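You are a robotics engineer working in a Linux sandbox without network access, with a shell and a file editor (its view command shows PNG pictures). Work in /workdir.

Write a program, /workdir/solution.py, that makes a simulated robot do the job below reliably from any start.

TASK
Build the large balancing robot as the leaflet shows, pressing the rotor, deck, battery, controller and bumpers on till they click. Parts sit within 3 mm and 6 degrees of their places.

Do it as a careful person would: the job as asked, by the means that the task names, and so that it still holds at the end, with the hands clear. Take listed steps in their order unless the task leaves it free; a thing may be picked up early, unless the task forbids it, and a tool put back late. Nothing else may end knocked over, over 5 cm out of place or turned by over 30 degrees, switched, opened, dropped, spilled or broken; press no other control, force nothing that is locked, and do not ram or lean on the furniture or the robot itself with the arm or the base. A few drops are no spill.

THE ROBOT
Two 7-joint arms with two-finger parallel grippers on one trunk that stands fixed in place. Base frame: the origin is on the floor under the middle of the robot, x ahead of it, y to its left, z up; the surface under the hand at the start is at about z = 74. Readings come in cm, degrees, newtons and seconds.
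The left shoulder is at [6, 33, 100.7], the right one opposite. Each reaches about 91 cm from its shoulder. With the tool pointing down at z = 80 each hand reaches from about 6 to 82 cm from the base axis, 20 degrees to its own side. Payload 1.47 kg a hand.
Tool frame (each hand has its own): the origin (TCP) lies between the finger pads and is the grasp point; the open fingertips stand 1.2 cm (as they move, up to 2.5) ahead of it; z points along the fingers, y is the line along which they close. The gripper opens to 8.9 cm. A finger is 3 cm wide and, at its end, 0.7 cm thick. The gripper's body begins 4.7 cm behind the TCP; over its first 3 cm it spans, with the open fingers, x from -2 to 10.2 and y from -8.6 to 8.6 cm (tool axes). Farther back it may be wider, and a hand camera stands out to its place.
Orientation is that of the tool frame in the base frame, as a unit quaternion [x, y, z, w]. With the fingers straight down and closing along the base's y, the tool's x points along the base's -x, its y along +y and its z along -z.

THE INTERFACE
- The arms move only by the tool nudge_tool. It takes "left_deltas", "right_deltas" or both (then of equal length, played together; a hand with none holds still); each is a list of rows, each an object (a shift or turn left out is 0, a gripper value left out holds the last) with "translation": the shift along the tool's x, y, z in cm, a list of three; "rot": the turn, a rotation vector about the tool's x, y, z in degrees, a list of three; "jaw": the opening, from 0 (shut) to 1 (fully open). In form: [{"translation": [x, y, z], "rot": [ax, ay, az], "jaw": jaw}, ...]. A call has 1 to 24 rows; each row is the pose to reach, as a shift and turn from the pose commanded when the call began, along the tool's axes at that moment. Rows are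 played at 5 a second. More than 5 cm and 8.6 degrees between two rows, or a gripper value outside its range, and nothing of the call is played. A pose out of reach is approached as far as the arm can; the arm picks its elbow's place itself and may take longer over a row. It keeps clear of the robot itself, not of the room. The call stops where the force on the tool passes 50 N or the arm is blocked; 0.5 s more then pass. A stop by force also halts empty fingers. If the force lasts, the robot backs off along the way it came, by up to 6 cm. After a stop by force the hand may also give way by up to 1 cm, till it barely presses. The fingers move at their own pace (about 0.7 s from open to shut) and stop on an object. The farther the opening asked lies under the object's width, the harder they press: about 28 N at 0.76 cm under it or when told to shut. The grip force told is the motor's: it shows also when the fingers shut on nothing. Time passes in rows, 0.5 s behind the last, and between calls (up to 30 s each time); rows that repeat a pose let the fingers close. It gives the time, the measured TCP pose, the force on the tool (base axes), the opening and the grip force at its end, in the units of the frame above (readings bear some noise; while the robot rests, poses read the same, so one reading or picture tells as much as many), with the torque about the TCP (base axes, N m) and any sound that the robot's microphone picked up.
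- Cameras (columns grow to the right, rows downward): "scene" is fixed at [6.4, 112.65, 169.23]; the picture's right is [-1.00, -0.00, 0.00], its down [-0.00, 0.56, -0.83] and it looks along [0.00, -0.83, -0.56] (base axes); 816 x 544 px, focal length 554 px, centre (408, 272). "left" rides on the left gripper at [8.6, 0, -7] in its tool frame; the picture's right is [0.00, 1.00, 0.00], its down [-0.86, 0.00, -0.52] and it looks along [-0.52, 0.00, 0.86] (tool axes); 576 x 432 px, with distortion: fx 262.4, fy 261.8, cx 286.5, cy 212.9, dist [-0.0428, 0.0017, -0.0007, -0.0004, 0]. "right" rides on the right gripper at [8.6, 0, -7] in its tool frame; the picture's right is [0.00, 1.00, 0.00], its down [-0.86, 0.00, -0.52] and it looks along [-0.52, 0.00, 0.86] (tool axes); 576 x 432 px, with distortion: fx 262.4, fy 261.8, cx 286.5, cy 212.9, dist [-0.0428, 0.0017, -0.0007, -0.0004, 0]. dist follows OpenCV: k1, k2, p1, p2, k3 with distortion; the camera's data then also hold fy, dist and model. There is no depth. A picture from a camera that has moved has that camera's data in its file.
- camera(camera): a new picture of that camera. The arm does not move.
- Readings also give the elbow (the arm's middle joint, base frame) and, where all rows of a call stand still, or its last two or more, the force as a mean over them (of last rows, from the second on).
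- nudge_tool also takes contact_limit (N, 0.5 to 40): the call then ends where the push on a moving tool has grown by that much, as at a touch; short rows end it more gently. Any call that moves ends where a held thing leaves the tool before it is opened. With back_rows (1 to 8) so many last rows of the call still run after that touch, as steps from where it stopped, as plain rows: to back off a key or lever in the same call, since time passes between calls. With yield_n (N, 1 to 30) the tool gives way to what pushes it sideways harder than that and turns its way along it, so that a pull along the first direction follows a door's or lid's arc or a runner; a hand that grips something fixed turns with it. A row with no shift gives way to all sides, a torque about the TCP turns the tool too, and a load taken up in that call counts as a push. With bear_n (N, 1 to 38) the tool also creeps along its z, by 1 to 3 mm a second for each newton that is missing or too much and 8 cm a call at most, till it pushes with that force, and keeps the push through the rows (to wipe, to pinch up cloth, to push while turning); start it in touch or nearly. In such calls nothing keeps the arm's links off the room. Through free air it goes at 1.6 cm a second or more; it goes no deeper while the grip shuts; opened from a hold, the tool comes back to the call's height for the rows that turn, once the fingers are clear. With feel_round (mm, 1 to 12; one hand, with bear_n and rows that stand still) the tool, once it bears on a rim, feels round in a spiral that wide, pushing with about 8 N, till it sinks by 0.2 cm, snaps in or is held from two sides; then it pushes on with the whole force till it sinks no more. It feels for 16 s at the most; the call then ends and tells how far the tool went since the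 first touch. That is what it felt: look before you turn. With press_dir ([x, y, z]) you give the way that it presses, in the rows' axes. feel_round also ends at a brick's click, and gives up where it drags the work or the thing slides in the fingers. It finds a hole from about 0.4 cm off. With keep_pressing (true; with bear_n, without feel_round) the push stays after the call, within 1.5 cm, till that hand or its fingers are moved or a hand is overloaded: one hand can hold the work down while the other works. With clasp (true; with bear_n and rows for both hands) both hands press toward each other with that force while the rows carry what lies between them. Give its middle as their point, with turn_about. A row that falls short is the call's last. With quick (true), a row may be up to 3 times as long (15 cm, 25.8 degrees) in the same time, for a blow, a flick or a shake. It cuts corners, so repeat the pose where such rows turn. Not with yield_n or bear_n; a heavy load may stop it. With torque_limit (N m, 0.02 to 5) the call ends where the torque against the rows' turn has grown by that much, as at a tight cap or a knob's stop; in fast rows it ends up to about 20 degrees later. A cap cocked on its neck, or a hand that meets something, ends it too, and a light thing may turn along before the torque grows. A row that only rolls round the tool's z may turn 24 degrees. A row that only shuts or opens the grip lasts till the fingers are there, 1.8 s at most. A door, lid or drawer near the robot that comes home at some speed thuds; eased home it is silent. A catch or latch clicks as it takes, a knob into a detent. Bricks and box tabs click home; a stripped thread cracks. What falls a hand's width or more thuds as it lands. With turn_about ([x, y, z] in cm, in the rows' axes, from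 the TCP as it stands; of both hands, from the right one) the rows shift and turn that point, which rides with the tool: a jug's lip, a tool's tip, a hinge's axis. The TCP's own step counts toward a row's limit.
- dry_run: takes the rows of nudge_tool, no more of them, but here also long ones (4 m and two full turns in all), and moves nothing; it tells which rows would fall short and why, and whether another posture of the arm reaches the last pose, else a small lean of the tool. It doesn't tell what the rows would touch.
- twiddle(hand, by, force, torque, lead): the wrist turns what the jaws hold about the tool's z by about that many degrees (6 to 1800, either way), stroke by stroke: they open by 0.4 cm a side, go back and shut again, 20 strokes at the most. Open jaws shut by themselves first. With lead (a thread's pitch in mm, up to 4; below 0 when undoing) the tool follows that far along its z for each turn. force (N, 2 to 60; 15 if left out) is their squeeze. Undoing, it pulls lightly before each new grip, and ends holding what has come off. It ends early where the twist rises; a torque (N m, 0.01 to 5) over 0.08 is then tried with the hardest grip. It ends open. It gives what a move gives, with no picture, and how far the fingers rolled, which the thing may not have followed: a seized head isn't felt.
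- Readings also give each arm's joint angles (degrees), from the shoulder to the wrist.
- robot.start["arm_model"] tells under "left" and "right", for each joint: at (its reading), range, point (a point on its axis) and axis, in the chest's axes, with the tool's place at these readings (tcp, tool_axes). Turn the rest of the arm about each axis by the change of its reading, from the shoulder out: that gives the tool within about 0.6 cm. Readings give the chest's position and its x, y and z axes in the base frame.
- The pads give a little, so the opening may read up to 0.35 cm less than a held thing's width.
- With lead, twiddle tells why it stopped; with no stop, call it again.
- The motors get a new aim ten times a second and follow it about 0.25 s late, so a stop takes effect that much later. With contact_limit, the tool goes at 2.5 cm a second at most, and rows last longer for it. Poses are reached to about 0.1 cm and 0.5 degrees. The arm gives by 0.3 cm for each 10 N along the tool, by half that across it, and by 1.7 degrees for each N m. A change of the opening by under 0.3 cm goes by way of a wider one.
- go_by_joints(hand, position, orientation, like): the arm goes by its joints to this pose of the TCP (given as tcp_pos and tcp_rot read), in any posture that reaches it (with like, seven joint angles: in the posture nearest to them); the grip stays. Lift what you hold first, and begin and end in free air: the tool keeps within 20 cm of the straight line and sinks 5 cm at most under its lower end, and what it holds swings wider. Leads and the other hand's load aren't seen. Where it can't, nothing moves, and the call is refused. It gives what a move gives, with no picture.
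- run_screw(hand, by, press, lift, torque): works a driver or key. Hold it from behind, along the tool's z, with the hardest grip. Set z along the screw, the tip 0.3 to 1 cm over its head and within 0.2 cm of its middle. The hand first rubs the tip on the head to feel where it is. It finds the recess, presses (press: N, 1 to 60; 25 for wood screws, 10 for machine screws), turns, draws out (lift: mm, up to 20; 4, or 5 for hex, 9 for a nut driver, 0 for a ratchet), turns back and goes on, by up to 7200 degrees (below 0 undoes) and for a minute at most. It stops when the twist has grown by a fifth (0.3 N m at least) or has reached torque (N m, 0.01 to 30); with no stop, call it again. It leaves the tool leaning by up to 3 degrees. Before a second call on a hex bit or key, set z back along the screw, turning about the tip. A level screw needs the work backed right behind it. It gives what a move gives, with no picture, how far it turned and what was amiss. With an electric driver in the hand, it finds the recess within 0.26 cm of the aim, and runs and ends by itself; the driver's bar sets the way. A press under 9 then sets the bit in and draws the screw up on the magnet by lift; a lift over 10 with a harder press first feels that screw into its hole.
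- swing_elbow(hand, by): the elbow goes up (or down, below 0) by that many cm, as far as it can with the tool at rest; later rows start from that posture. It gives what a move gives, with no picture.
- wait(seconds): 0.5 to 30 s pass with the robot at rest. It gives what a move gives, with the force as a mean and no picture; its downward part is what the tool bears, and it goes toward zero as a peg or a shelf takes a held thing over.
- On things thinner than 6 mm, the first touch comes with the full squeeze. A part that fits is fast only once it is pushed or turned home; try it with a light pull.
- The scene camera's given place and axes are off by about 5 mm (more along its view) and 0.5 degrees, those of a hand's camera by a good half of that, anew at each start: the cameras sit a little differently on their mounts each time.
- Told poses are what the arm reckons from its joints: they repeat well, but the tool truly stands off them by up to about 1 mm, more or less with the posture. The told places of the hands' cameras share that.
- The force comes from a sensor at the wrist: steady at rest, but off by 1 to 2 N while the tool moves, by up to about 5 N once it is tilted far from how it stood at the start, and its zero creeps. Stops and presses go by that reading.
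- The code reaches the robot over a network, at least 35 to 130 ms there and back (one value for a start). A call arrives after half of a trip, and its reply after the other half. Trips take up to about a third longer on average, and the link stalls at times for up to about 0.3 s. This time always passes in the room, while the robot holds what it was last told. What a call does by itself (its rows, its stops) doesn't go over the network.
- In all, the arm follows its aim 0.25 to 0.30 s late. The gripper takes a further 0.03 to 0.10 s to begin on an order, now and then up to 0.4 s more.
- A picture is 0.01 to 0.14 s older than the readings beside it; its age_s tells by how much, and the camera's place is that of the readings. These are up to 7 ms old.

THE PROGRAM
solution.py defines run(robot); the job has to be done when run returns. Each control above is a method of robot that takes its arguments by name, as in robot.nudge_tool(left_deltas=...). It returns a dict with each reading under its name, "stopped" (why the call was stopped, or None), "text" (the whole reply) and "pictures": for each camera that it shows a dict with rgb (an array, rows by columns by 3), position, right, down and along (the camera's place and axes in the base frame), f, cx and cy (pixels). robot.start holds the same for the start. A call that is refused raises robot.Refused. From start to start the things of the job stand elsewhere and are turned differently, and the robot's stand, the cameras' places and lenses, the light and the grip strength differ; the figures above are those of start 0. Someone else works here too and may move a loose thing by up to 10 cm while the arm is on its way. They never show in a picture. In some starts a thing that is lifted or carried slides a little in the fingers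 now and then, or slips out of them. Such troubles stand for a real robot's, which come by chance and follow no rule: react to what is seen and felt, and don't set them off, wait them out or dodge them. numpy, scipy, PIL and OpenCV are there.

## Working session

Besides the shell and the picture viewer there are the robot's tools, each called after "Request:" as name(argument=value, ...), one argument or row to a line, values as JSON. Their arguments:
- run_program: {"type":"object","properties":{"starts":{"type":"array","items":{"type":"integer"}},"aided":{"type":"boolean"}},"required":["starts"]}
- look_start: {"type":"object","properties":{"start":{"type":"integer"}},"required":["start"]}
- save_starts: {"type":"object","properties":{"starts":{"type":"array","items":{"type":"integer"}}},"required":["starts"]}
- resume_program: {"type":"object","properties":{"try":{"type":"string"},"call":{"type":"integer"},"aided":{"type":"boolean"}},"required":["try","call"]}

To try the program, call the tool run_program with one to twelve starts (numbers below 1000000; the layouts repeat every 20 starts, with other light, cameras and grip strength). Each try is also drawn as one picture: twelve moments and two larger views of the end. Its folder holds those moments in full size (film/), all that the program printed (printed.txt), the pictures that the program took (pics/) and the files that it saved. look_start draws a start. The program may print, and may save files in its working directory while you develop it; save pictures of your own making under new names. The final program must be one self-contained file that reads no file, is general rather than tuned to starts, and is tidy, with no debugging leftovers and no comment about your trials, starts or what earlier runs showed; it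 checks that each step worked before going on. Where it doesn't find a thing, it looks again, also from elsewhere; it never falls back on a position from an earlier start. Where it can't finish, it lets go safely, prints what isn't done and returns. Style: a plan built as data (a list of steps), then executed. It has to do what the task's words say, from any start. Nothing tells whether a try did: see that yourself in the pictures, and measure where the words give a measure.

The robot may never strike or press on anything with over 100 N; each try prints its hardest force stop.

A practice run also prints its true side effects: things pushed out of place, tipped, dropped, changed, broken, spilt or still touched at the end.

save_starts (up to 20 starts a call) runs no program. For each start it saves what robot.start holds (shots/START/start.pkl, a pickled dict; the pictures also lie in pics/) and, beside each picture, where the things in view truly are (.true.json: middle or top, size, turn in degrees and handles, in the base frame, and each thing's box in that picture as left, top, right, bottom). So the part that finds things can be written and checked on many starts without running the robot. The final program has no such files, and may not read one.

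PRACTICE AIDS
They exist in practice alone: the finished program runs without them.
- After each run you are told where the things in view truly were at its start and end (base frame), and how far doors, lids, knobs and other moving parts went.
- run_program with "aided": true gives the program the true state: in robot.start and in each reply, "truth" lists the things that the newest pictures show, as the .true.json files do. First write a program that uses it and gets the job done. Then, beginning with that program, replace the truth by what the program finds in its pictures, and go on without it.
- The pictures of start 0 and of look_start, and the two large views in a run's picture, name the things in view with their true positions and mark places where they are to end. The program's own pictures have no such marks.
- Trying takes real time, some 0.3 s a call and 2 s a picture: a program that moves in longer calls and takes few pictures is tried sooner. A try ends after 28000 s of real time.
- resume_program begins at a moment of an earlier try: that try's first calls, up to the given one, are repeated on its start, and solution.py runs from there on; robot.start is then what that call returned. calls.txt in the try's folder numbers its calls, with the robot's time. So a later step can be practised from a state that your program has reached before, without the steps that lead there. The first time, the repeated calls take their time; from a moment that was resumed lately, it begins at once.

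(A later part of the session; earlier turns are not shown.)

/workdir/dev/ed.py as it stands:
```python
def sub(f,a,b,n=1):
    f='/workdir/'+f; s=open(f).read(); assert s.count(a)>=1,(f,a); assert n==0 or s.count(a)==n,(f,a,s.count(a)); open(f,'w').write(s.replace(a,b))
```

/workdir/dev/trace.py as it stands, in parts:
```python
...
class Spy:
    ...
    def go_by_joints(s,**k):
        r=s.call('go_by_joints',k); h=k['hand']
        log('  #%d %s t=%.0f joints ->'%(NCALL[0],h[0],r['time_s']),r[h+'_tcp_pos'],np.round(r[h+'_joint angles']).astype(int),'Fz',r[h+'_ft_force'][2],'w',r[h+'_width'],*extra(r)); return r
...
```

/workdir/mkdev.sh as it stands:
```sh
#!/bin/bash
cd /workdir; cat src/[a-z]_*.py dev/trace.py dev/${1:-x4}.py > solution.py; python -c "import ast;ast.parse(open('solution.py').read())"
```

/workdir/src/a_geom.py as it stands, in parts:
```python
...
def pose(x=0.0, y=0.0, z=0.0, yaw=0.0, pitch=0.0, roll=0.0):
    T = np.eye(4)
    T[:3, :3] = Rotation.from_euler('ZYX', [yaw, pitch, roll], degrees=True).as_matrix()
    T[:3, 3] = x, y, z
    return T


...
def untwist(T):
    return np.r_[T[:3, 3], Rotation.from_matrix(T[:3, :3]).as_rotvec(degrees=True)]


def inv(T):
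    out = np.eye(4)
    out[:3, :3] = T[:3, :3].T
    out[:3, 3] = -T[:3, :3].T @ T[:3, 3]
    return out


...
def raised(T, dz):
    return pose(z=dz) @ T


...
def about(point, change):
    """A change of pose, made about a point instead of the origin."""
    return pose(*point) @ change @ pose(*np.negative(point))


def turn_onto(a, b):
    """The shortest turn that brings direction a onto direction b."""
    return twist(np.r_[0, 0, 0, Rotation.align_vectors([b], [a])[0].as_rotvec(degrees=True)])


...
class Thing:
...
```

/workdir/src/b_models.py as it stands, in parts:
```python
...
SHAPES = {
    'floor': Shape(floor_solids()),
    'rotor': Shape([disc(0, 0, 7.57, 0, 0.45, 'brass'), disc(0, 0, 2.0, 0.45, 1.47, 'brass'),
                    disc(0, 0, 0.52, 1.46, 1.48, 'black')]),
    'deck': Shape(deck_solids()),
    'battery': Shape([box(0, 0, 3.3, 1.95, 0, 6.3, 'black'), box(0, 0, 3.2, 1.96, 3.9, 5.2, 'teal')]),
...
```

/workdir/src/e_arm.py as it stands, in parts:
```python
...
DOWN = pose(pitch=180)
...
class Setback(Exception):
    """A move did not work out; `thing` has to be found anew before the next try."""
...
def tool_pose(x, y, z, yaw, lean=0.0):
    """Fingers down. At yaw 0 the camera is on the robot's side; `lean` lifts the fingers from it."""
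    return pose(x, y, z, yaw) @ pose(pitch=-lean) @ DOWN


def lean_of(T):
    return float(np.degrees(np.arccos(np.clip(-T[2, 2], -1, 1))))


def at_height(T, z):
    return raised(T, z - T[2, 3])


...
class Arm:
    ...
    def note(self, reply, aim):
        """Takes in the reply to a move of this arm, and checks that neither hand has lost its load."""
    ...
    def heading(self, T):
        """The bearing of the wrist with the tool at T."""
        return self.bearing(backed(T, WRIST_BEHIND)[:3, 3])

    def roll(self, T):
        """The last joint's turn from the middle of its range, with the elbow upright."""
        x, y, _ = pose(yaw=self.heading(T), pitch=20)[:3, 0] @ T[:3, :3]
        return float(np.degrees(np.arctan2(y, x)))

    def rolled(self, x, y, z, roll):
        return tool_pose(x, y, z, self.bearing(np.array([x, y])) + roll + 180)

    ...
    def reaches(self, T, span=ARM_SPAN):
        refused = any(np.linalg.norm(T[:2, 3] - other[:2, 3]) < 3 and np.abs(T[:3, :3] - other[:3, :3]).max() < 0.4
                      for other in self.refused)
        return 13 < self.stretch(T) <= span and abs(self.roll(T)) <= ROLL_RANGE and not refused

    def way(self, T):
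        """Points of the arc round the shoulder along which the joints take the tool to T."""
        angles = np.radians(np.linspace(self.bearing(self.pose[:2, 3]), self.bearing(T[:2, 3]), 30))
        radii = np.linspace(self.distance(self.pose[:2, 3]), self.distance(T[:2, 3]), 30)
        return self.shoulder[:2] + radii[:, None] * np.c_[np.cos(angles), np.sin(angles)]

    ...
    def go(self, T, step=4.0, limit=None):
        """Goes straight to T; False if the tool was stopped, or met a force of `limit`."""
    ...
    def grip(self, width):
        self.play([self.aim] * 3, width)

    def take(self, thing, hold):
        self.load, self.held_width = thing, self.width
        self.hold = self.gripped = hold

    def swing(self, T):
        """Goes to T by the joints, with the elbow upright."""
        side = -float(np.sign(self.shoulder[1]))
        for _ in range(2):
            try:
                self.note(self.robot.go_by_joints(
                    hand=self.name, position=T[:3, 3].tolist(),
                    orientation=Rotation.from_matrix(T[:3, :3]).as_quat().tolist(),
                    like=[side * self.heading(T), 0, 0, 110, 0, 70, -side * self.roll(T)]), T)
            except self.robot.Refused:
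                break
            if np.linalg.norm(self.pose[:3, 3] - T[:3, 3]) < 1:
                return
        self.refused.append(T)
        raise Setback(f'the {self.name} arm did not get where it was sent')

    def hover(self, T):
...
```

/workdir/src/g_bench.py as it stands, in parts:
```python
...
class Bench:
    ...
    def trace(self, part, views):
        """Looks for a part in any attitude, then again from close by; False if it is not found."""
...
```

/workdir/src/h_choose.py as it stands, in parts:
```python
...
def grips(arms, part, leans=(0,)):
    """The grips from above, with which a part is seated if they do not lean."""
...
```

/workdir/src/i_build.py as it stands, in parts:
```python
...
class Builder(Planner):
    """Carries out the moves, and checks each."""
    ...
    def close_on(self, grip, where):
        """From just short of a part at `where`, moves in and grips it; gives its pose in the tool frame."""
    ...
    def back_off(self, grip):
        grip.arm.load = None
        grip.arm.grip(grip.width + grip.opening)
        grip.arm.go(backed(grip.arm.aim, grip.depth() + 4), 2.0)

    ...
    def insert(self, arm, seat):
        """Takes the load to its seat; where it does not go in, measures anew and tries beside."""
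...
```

Request:
run_program(
  starts=[0],
  aided=true,
)

```text
start 0: the program crashed; ended at 21 s after 10 calls; force stops 0; side effects: none; picture: runs/024_start0/film.png
truly, at the start (base frame, cm): cube floor plate middle [53.2, 5.8, 81.5], turned -97.0 degrees; slotted post middle [43.0, 18.3, 81.4], turned -90.0 degrees; slotted post middle [47.6, 18.3, 81.4], turned -90.0 degrees; slotted post middle [52.2, 18.3, 81.4], turned -90.0 degrees; slotted post middle [56.8, 18.3, 81.4], turned -90.0 degrees; plain face middle [39.2, 33.2, 81.2], turned -65.0 degrees; plain face middle [44.2, 35.6, 81.2], turned -65.0 degrees; blue drive face middle [48.6, 37.6, 81.2], turned -65.0 degrees; blue drive face middle [53.7, 39.9, 81.2], turned -65.0 degrees; cube top plate middle [51.8, -17.3, 74.9], turned -178.0 degrees; brass rotor middle [35.2, -8.0, 74.7], turned 114.0 degrees; orange deck middle [30.6, -22.0, 74.8], turned -85.0 degrees; black battery middle [52.5, -41.7, 77.2], turned -174.0 degrees; green controller middle [34.7, -30.5, 75.0], turned -156.0 degrees; round bumper middle [42.4, -29.0, 74.7], turned 125.0 degrees; round bumper middle [67.6, -30.2, 74.7], turned 163.0 degrees
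truly, at the end (base frame, cm): cube floor plate middle [53.2, 5.8, 81.5], turned -97.0 degrees; slotted post middle [43.0, 18.3, 81.4], turned -90.0 degrees; slotted post middle [47.6, 18.3, 81.4], turned -90.0 degrees; slotted post middle [52.2, 18.3, 81.4], turned -90.0 degrees; slotted post middle [56.8, 18.3, 81.4], turned -90.0 degrees; plain face middle [39.2, 33.2, 81.2], turned -65.0 degrees; plain face middle [44.2, 35.6, 81.2], turned -65.0 degrees; blue drive face middle [48.6, 37.6, 81.2], turned -65.0 degrees; blue drive face middle [53.7, 39.9, 81.2], turned -65.0 degrees; cube top plate middle [51.8, -17.3, 74.9], turned -178.0 degrees; brass rotor middle [35.2, -8.0, 74.7], turned 114.0 degrees; orange deck middle [30.6, -22.0, 74.8], turned -85.0 degrees; black battery middle [52.5, -41.7, 77.2], turned -174.0 degrees; green controller middle [34.7, -30.5, 75.0], turned -156.0 degrees; round bumper middle [51.2, -24.5, 75.1], turned 41.0 degrees; round bumper middle [67.6, -30.2, 74.7], turned 163.0 degrees
Traceback (most recent call last):
  File "solution.py", line 2015, in run
    direct(S); j0=J(); r0=arm.roll(S)
    ~~~~~~^^^
  File "solution.py", line 2002, in direct
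    arm.note(rb.go_by_joints(hand=arm.name,position=T[:3,3].tolist(),orientation=Rotation.from_matrix(T[:3,:3]).as_quat().tolist(),**k),T); return True
    ~~~~~~~~^^^^^^^^^^^^^^^^^^^^^^^^^^^^^^^^^^^^^^^^^^^^^^^^^^^^^^^^^^^^^^^^^^^^^^^^^^^^^^^^^^^^^^^^^^^^^^^^^^^^^^^^^^^^^^^^^^^^^^^^^^^^^^
  File "solution.py", line 903, in note
    raise Setback(f'the {load.kind} left the fingers', load)
<run_path>.Setback: the bumper left the fingers
```

Request:
run_program(
  starts=[100],
  aided=true,
)

```text
start 100: the program crashed; ended at 36 s after 22 calls; force stops 0; side effects: bot bumper0 is still touched; picture: runs/025_start100/film.png
truly, at the start (base frame, cm): cube floor plate middle [53.2, 5.8, 81.5], turned -97.0 degrees; slotted post middle [43.0, 18.3, 81.4], turned -90.0 degrees; slotted post middle [47.6, 18.3, 81.4], turned -90.0 degrees; slotted post middle [52.2, 18.3, 81.4], turned -90.0 degrees; slotted post middle [56.8, 18.3, 81.4], turned -90.0 degrees; plain face middle [39.2, 33.2, 81.2], turned -65.0 degrees; plain face middle [44.2, 35.6, 81.2], turned -65.0 degrees; blue drive face middle [48.6, 37.6, 81.2], turned -65.0 degrees; blue drive face middle [53.7, 39.9, 81.2], turned -65.0 degrees; cube top plate middle [51.8, -17.3, 74.9], turned -178.0 degrees; brass rotor middle [35.2, -8.0, 74.7], turned 114.0 degrees; orange deck middle [30.6, -22.0, 74.8], turned -85.0 degrees; black battery middle [52.5, -41.7, 77.2], turned -174.0 degrees; green controller middle [34.7, -30.5, 75.0], turned -156.0 degrees; round bumper middle [42.4, -29.0, 74.7], turned 125.0 degrees; round bumper middle [67.6, -30.2, 74.7], turned 163.0 degrees
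truly, at the end (base frame, cm): cube floor plate middle [53.2, 5.8, 81.5], turned -97.0 degrees; slotted post middle [43.0, 18.3, 81.4], turned -90.0 degrees; slotted post middle [47.6, 18.3, 81.4], turned -90.0 degrees; slotted post middle [52.2, 18.3, 81.4], turned -90.0 degrees; slotted post middle [56.8, 18.3, 81.4], turned -90.0 degrees; plain face middle [39.2, 33.2, 81.2], turned -65.0 degrees; plain face middle [44.2, 35.6, 81.2], turned -65.0 degrees; blue drive face middle [48.6, 37.6, 81.2], turned -65.0 degrees; blue drive face middle [53.7, 39.9, 81.2], turned -65.0 degrees; cube top plate middle [51.8, -17.3, 74.9], turned -178.0 degrees; brass rotor middle [35.2, -8.0, 74.7], turned 114.0 degrees; orange deck middle [30.6, -22.0, 74.8], turned -85.0 degrees; black battery middle [52.5, -41.7, 77.2], turned -174.0 degrees; green controller middle [34.7, -30.5, 75.0], turned -156.0 degrees; round bumper middle [50.8, -1.6, 95.2], turned 154.0 degrees; round bumper middle [67.6, -30.2, 74.7], turned 163.0 degrees
roll 95 -> 103 start [ 35   9   3 107  -1  64 -94] direct True [ -21    9   38  124   71   55 -122]
roll -85 -> 103 start [ -21    9   38  124   71   55 -122] direct True [ -21    9   38  124   71   55 -122]
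roll 95 -> 123 start [ 35   9   2 107   0  64 -95] direct True [  -2   31   21   92   41   92 -127]
roll -85 -> 123 start [  -2   31   21   92   41   92 -127] direct True [  -2   31   21   92   41   92 -127]
roll 95 -> 61 start [ 35   8   2 108   0  64 -95] direct True [-49  14  78 152 -13 -32  -9]
roll -85 -> 61 start [-49  14  78 152 -13 -32  -9] direct True [-49  14  78 152 -13 -32  -9]
Traceback (most recent call last):
  File "solution.py", line 2028, in run
    arm.swing(at_height(G,97)); arm.go(raised(G,1),2); arm.go(raised(G,-1),.1,4); b.back_off(g)
    ~~~~~~~~~^^^^^^^^^^^^^^^^^
  File "solution.py", line 1010, in swing
    raise Setback(f'the {self.name} arm did not get where it was sent')
<run_path>.Setback: the right arm did not get where it was sent
```

```bash
cd /workdir; cut -c1-170 runs/025_start100/trace.txt | sed -E 's/([0-9]\.[0-9]{2})[0-9]+/\1/g'; grep REFUSED runs/025_start100/trace.txt | cut -c230-; python - <<'EOF'
# largest J7 change of swings with a load in earlier runs
import re,glob
import numpy as np
out=[]
for f in glob.glob('runs/0[12][0-9]_*/trace.txt'):
    last={}
    for l in open(f):
        m=re.match(r'\s+#\d+ (\w) t=\d+ joints -> (\[.*?\]) \[(.*?)\] Fz \S+ w (\S+)',l)
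        if m:
            j=np.array(m[3].split(),float); w=float(m[4])
            if m[1] in last and last[m[1]][2]: out.append((abs(j[6]-last[m[1]][0][6]),last[m[1]][0],j,f))
            last[m[1]]=[j,w,False]
        m=re.match(r'\s+#\d+ (\w) t=\d+ n=3 .* jaw (\S+) ->.* w (\S+)',l)
        if m and m[1] in last: last[m[1]][2]= float(m[2])==0 and float(m[3])>0.15
out.sort(key=lambda x:-x[0])
for o in out[:14]: print(o[0],o[1].astype(int),o[2].astype(int),o[3][5:16])
EOF
```

```text
  #1 l t=4 joints -> [31.99, 52.01, 105.98] [-35 -31  -1 130   0  81   1] Fz 0.2 w 8.88
  #2 r t=7 joints -> [42.35, -29.02, 97.06] [  6 -20   0 137   0  63   7] Fz 0.0 w 8.88
  #3 r t=9 n=3 [0. 0. 0.] jaw 4.0 -> [42.34, -29.01, 97.04] F [0.0, 0.0, 0.3] w 3.95
  #4 r t=11 n=10 [ 0.    0.   16.35] -> [42.42, -29.01, 80.63] F [0.0, 0.2, 0.3] w 3.95
  #5 r t=13 n=3 [-0.    0.    1.23] {'lim': 6} -> [42.39, -29.02, 79.44] F [0.1, 0.1, 0.2] w 3.95
  #6 r t=14 n=4 [0.   0.   2.17] {'lim': 5} -> [42.4, -29.03, 77.28] F [0.1, 0.1, 0.1] w 3.95
  #7 r t=16 n=5 [0.  0.  0.6] {'lim': 4} -> [42.39, -29.02, 76.62] F [0.1, -0.2, 0.1] w 3.95
  #8 r t=17 n=3 [0. 0. 0.] jaw 0.0 -> [42.39, -29.02, 76.61] F [0.1, -0.3, 0.3] w 2.16
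  #9 r t=19 n=7 [ -0.     0.   -20.35] -> [42.35, -29.03, 97.0] F [-0.1, -0.1, -0.5] w 2.16
  #10 r t=22 joints -> [46.88, -1.89, 96.06] [ 35   9   3 107  -1  64 -94] Fz 0.0 w 2.16
  #11 r t=24 joints -> [50.74, -3.26, 96.1] [ -21    9   38  124   71   55 -122] Fz -1.4 w 2.16
  #12 REFUSED go_by_joints {'hand': 'right', 'position': [46.9, -2.0, 96.1], 'orientation': [0.91, -0.40, -5.59e-17, -2.49
  #13 r t=25 joints -> [50.75, -3.25, 96.12] [ -21    9   38  124   71   55 -122] Fz -1.6 w 2.16
  #14 r t=27 joints -> [46.94, -2.0, 96.13] [ 35   9   2 107   0  64 -95] Fz 0.0 w 2.16
  #15 r t=29 joints -> [47.71, -2.8, 96.16] [  -2   31   21   92   41   92 -127] Fz -1.2 w 2.16
  #16 REFUSED go_by_joints {'hand': 'right', 'position': [46.9, -2.0, 96.1], 'orientation': [0.91, -0.40, -5.59e-17, -2.49
  #17 r t=30 joints -> [47.7, -2.8, 96.12] [  -2   31   21   92   41   92 -127] Fz -1.2 w 2.16
  #18 r t=31 joints -> [46.88, -2.02, 96.16] [ 35   8   2 108   0  64 -95] Fz -0.2 w 2.16
  #19 r t=35 joints -> [49.62, -2.84, 96.08] [-49  14  78 152 -13 -32  -9] Fz -1.0 w 2.16
  #20 REFUSED go_by_joints {'hand': 'right', 'position': [46.9, -2.0, 96.1], 'orientation': [0.91, -0.40, -5.59e-17, -2.49
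  #21 r t=36 joints -> [49.63, -2.82, 96.07] [-49  14  78 152 -13 -32  -9] Fz -1.4 w 2.16
  #22 REFUSED go_by_joints {'hand': 'right', 'position': [42.4, -29.0, 97.0], 'orientation': [1.0, -6.12e-17, -6.12e-17, -3.74e-33]
t found no way there; nothing moved
t found no way there; nothing moved
t found no way there; nothing moved
t found no way there; nothing moved
229.0 [ 29  13   2 109  16  51 113] [  13   39   13   71   34   90 -116] 022_start56
223.0 [ -4 -10  26 135  24  50 100] [  61  -14  -55  140   61   58 -123] 022_start45
216.0 [ 46   1   6 122   0  57 -84] [ 42   0   7 118   0  63 132] 021_start44
211.0 [ 43 -14 -27 141  32  46  88] [  62  -14  -57  140   60   58 -123] 022_start45
188.0 [27 21  1 96 15 69 66] [ -17    8   34  125   72   56 -122] 022_start46
184.0 [ 46 -49  -9 162  -8  68 -93] [ 54 -17 -30 129  41  54  91] 021_start47
172.0 [ 19  -3   1 127   0  56 109] [ 32  35   3  57  -2  89 -63] 017_start0/
172.0 [ 16  12 -11 109   2  57 101] [ 46 -15 -20 119  42  71 -71] 021_start44
167.0 [  1   4   4 118   0  58  66] [  38  -12    2  114    0   78 -101] 021_start49
165.0 [ -7  15  -3 104   1  61  89] [ 26 -11   3 116   0  75 -76] 020_start35
162.0 [ -30  -39  -12  166   53   44 -101] [ -5 -34  22 147  36  76  61] 019_start2/
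159.0 [-10  -7   1 131   0  56  74] [  5 -13  -4 116  -1  78 -85] 019_start6/
153.0 [ 22  31   1  81  -1  68 -80] [ 42  -1   1 119   0  62  73] 021_start47
150.0 [ 20 -21   3 144   1  57  30] [  41   32    5   73   -2   75 -120] 020_start35
```

```bash
cd /workdir; python - <<'EOF'
import sys; sys.path.insert(0,'dev')
from ed import sub
sub('src/e_arm.py','''    def swing(self, T):
        """Goes to T by the joints, with the elbow upright."""
        side = -float(np.sign(self.shoulder[1]))
        for _ in range(2):
            try:
                self.note(self.robot.go_by_joints(
                    hand=self.name, position=T[:3, 3].tolist(),
                    orientation=Rotation.from_matrix(T[:3, :3]).as_quat().tolist(),
                    like=[side * self.heading(T), 0, 0, 110, 0, 70, -side * self.roll(T)]), T)
            except self.robot.Refused:
                break
            if np.linalg.norm(self.pose[:3, 3] - T[:3, 3]) < 1:
                return
        self.refused.append(T)
        raise Setback(f'the {self.name} arm did not get where it was sent')
''','''    def is_at(self, T):
        off = untwist(inv(T) @ self.pose)
        return np.linalg.norm(off[:3]) < 1 and np.linalg.norm(off[3:]) < 5

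    def by_joints(self, T):
        """Goes to T by the joints, with the elbow upright; False if they find no way."""
        side = -float(np.sign(self.shoulder[1]))
        with contextlib.suppress(self.robot.Refused):
            for _ in range(2):
                self.note(self.robot.go_by_joints(
                    hand=self.name, position=T[:3, 3].tolist(),
                    orientation=Rotation.from_matrix(T[:3, :3]).as_quat().tolist(),
                    like=[side * self.heading(T), 0, 0, 110, 0, 70, -side * self.roll(T)]), T)
                if self.is_at(T):
                    return True
        return False

    def swing(self, T):
        """Goes to T through free air; if need be with the fingers down on the way."""
        if self.by_joints(T):
            return
        if not (self.go(plumb(self.aim)) and self.by_joints(plumb(T)) and self.go(T) and self.is_at(T)):
            self.refused.append(T)
            raise Setback(f'the {self.name} arm did not get where it was sent')
''')
sub('src/e_arm.py','''def at_height(T, z):''','''def plumb(T):
    return about(T[:3, 3], turn_onto(T[:3, 2], DOWN[:3, 2])) @ T


def at_height(T, z):''')
EOF
cat > dev/x8.py <<'EOF'

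def run(robot):
    rb=Spy(robot); b=Builder(rb); right,left=b.arms
    left.swing(left.rolled(32,52,106,0))
    arm=right
    def J(): return np.round(LAST[0]['right_joint angles']).astype(int)
    part=Thing('bumper',SHAPES['bumper'],pose(42.4,-29,74))
    g=min(grips([arm],part),key=lambda g:abs(arm.roll(part.pose@g.tool)))
    G=part.pose@g.tool
    arm.swing(at_height(G,97)); arm.grip(4); arm.go(raised(G,4),2); arm.take(part,b.close_on(g,part.pose)); arm.go(at_height(arm.aim,103))
    rng=np.random.default_rng(int(abs(robot.start['right_tcp_pos'][0])*100)); n=0; fb=0; bad=0
    while n<60 and arm.load:
        T=tool_pose(rng.uniform(30,56),rng.uniform(-40,12),103,rng.uniform(0,360),rng.choice([0,0,30,45,60,-30,-45,-60,60,-60]))
        if not arm.reaches(T): continue
        n+=1; c=NCALL[0]; s='lean %.0f roll %.0f %s -> lean %.0f roll %.0f'%(lean_of(arm.pose),arm.roll(arm.pose),J(),lean_of(T),arm.roll(T))
        try: arm.swing(T); ok=True
        except Setback as e: ok=str(e); bad+=1
        if NCALL[0]-c>1 or ok is not True: fb+=1; print(s,J(),NCALL[0]-c,ok)
    print(n,'moves',fb,'fallbacks',bad,'bad')
    if arm.load:
        arm.swing(at_height(G,100)); arm.go(raised(G,1),2); arm.go(raised(G,-1),.1,4); b.back_off(g)
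EOF
./mkdev.sh x8
```

```text
(no output)
```

Request:
run_program(
  starts=[100,120,140],
  aided=true,
)

```text
start 100: the program ran to its end; ended at 249 s after 83 calls; force stops 0; side effects: none; picture: runs/026_start100/film.png
truly, at the start (base frame, cm): cube floor plate middle [53.2, 5.8, 81.5], turned -97.0 degrees; slotted post middle [43.0, 18.3, 81.4], turned -90.0 degrees; slotted post middle [47.6, 18.3, 81.4], turned -90.0 degrees; slotted post middle [52.2, 18.3, 81.4], turned -90.0 degrees; slotted post middle [56.8, 18.3, 81.4], turned -90.0 degrees; plain face middle [39.2, 33.2, 81.2], turned -65.0 degrees; plain face middle [44.2, 35.6, 81.2], turned -65.0 degrees; blue drive face middle [48.6, 37.6, 81.2], turned -65.0 degrees; blue drive face middle [53.7, 39.9, 81.2], turned -65.0 degrees; cube top plate middle [51.8, -17.3, 74.9], turned -178.0 degrees; brass rotor middle [35.2, -8.0, 74.7], turned 114.0 degrees; orange deck middle [30.6, -22.0, 74.8], turned -85.0 degrees; black battery middle [52.5, -41.7, 77.2], turned -174.0 degrees; green controller middle [34.7, -30.5, 75.0], turned -156.0 degrees; round bumper middle [42.4, -29.0, 74.7], turned 125.0 degrees; round bumper middle [67.6, -30.2, 74.7], turned 163.0 degrees
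truly, at the end (base frame, cm): cube floor plate middle [53.2, 5.8, 81.5], turned -97.0 degrees; slotted post middle [43.0, 18.3, 81.4], turned -90.0 degrees; slotted post middle [47.6, 18.3, 81.4], turned -90.0 degrees; slotted post middle [52.2, 18.3, 81.4], turned -90.0 degrees; slotted post middle [56.8, 18.3, 81.4], turned -90.0 degrees; plain face middle [39.2, 33.2, 81.2], turned -65.0 degrees; plain face middle [44.2, 35.6, 81.2], turned -65.0 degrees; blue drive face middle [48.6, 37.6, 81.2], turned -65.0 degrees; blue drive face middle [53.7, 39.9, 81.2], turned -65.0 degrees; cube top plate middle [51.8, -17.3, 74.9], turned -178.0 degrees; brass rotor middle [35.2, -8.0, 74.7], turned 114.0 degrees; orange deck middle [30.6, -22.0, 74.8], turned -85.0 degrees; black battery middle [52.5, -41.7, 77.2], turned -174.0 degrees; green controller middle [34.7, -30.5, 75.0], turned -156.0 degrees; round bumper middle [42.5, -29.0, 74.7], turned 119.0 degrees; round bumper middle [67.6, -30.2, 74.7], turned 163.0 degrees
lean 0 roll -6 [  7 -22  -1 128   0  74   6] -> lean 60 roll -125 [ 65   8 -22 114 108   6  72] 4 True
lean 30 roll 30 [ 30 -14  14 121 -13  97 -34] -> lean 60 roll 142 [ -36   22   85  122 -113   17  -83] 4 True
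lean 0 roll -70 [  8 -32   1 136   0  76  70] -> lean 60 roll 80 [ 64  12  -3 108 -71  57 -71] 4 True
60 moves 3 fallbacks 0 bad

start 120: the program ran to its end; ended at 278 s after 98 calls; force stops 0; side effects: none; picture: runs/026_start120/film.png
truly, at the start (base frame, cm): cube floor plate middle [53.2, 5.8, 81.5], turned -97.0 degrees; slotted post middle [43.0, 18.3, 81.4], turned -90.0 degrees; slotted post middle [47.6, 18.3, 81.4], turned -90.0 degrees; slotted post middle [52.2, 18.3, 81.4], turned -90.0 degrees; slotted post middle [56.8, 18.3, 81.4], turned -90.0 degrees; plain face middle [39.2, 33.2, 81.2], turned -65.0 degrees; plain face middle [44.2, 35.6, 81.2], turned -65.0 degrees; blue drive face middle [48.6, 37.6, 81.2], turned -65.0 degrees; blue drive face middle [53.7, 39.9, 81.2], turned -65.0 degrees; cube top plate middle [51.8, -17.3, 74.9], turned -178.0 degrees; brass rotor middle [35.2, -8.0, 74.7], turned 114.0 degrees; orange deck middle [30.6, -22.0, 74.8], turned -85.0 degrees; black battery middle [52.5, -41.7, 77.2], turned -174.0 degrees; green controller middle [34.7, -30.5, 75.0], turned -156.0 degrees; round bumper middle [42.4, -29.0, 74.7], turned 125.0 degrees; round bumper middle [67.6, -30.2, 74.7], turned 163.0 degrees
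truly, at the end (base frame, cm): cube floor plate middle [53.2, 5.8, 81.5], turned -97.0 degrees; slotted post middle [43.0, 18.3, 81.4], turned -90.0 degrees; slotted post middle [47.6, 18.3, 81.4], turned -90.0 degrees; slotted post middle [52.2, 18.3, 81.4], turned -90.0 degrees; slotted post middle [56.8, 18.3, 81.4], turned -90.0 degrees; plain face middle [39.2, 33.2, 81.2], turned -65.0 degrees; plain face middle [44.2, 35.6, 81.2], turned -65.0 degrees; blue drive face middle [48.6, 37.6, 81.2], turned -65.0 degrees; blue drive face middle [53.7, 39.9, 81.2], turned -65.0 degrees; cube top plate middle [51.8, -17.3, 74.9], turned -178.0 degrees; brass rotor middle [35.2, -8.0, 74.7], turned 114.0 degrees; orange deck middle [30.6, -22.0, 74.8], turned -85.0 degrees; black battery middle [52.5, -41.7, 77.2], turned -174.0 degrees; green controller middle [34.7, -30.5, 75.0], turned -156.0 degrees; round bumper middle [42.4, -28.9, 74.7], turned 120.0 degrees; round bumper middle [67.6, -30.2, 74.7], turned 163.0 degrees
lean 30 roll -119 [ 13   8  18 106  25  47 122] -> lean 60 roll 69 [-12 -43  37 154 -42  58 -78] 4 True
lean 45 roll -98 [ 11 -34 -22 150  35  34 109] -> lean 30 roll 143 [  31  -19    5  137  -16   36 -146] 4 True
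lean 60 roll 83 [-25 -37  39 152 -55  26 -84] -> lean 45 roll -34 [ -1  35  18  65  19 116  44] 4 True
lean 60 roll -111 [ 92  18 -50 108 -50  71 113] -> lean 30 roll 152 [  50    8  -18   98   16  102 -153] 4 True
lean 30 roll 153 [  50    8  -18   98   16  102 -153] -> lean 60 roll -59 [  53    5  -15  117 -110    4  114] 4 True
lean 60 roll -58 [  53    5  -15  117 -110    4  114] -> lean 60 roll 137 [   0   34   -4   72   40  122 -138] 4 True
lean 60 roll -127 [104  25 -42  96 -35  98 123] -> lean 60 roll 23 [ 58  33   5  71 -22 133 -21] 4 True
lean 45 roll -26 [ 33  -6   4 134 -29   9  34] -> lean 60 roll -71 [ 30 -31 -33 148  52  59  71] 4 True
60 moves 8 fallbacks 0 bad

start 140: the program ran to its end; ended at 259 s after 83 calls; force stops 0; side effects: none; picture: runs/026_start140/film.png
truly, at the start (base frame, cm): cube floor plate middle [53.2, 5.8, 81.5], turned -97.0 degrees; slotted post middle [43.0, 18.3, 81.4], turned -90.0 degrees; slotted post middle [47.6, 18.3, 81.4], turned -90.0 degrees; slotted post middle [52.2, 18.3, 81.4], turned -90.0 degrees; slotted post middle [56.8, 18.3, 81.4], turned -90.0 degrees; plain face middle [39.2, 33.2, 81.2], turned -65.0 degrees; plain face middle [44.2, 35.6, 81.2], turned -65.0 degrees; blue drive face middle [48.6, 37.6, 81.2], turned -65.0 degrees; blue drive face middle [53.7, 39.9, 81.2], turned -65.0 degrees; cube top plate middle [51.8, -17.3, 74.9], turned -178.0 degrees; brass rotor middle [35.2, -8.0, 74.7], turned 114.0 degrees; orange deck middle [30.6, -22.0, 74.8], turned -85.0 degrees; black battery middle [52.5, -41.7, 77.2], turned -174.0 degrees; green controller middle [34.7, -30.5, 75.0], turned -156.0 degrees; round bumper middle [42.4, -29.0, 74.7], turned 125.0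 degrees; round bumper middle [67.6, -30.2, 74.7], turned 163.0 degrees
truly, at the end (base frame, cm): cube floor plate middle [53.2, 5.8, 81.5], turned -97.0 degrees; slotted post middle [43.0, 18.3, 81.4], turned -90.0 degrees; slotted post middle [47.6, 18.3, 81.4], turned -90.0 degrees; slotted post middle [52.2, 18.3, 81.4], turned -90.0 degrees; slotted post middle [56.8, 18.3, 81.4], turned -90.0 degrees; plain face middle [39.2, 33.2, 81.2], turned -65.0 degrees; plain face middle [44.2, 35.6, 81.2], turned -65.0 degrees; blue drive face middle [48.6, 37.6, 81.2], turned -65.0 degrees; blue drive face middle [53.7, 39.9, 81.2], turned -65.0 degrees; cube top plate middle [51.8, -17.3, 74.9], turned -178.0 degrees; brass rotor middle [35.2, -8.0, 74.7], turned 114.0 degrees; orange deck middle [30.6, -22.0, 74.8], turned -85.0 degrees; black battery middle [52.5, -41.7, 77.2], turned -174.0 degrees; green controller middle [34.7, -30.5, 75.0], turned -156.0 degrees; round bumper middle [42.1, -29.0, 74.7], turned 120.0 degrees; round bumper middle [67.6, -30.2, 74.7], turned 163.0 degrees
lean 0 roll -98 [ 40 -13   0 121   0  73  98] -> lean 60 roll 51 [ 76  44  -2  57 -46 117 -57] 4 True
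lean 60 roll 126 [  24  -59   -6  178  -45    0 -141] -> lean 30 roll -133 [ -2 -25  -8 141  19  39 138] 4 True
lean 45 roll 58 [ 27 -42   6 158  46  28 -58] -> lean 60 roll -118 [ 54  27  -8  86 -52  94 119] 4 True
60 moves 3 fallbacks 0 bad
```

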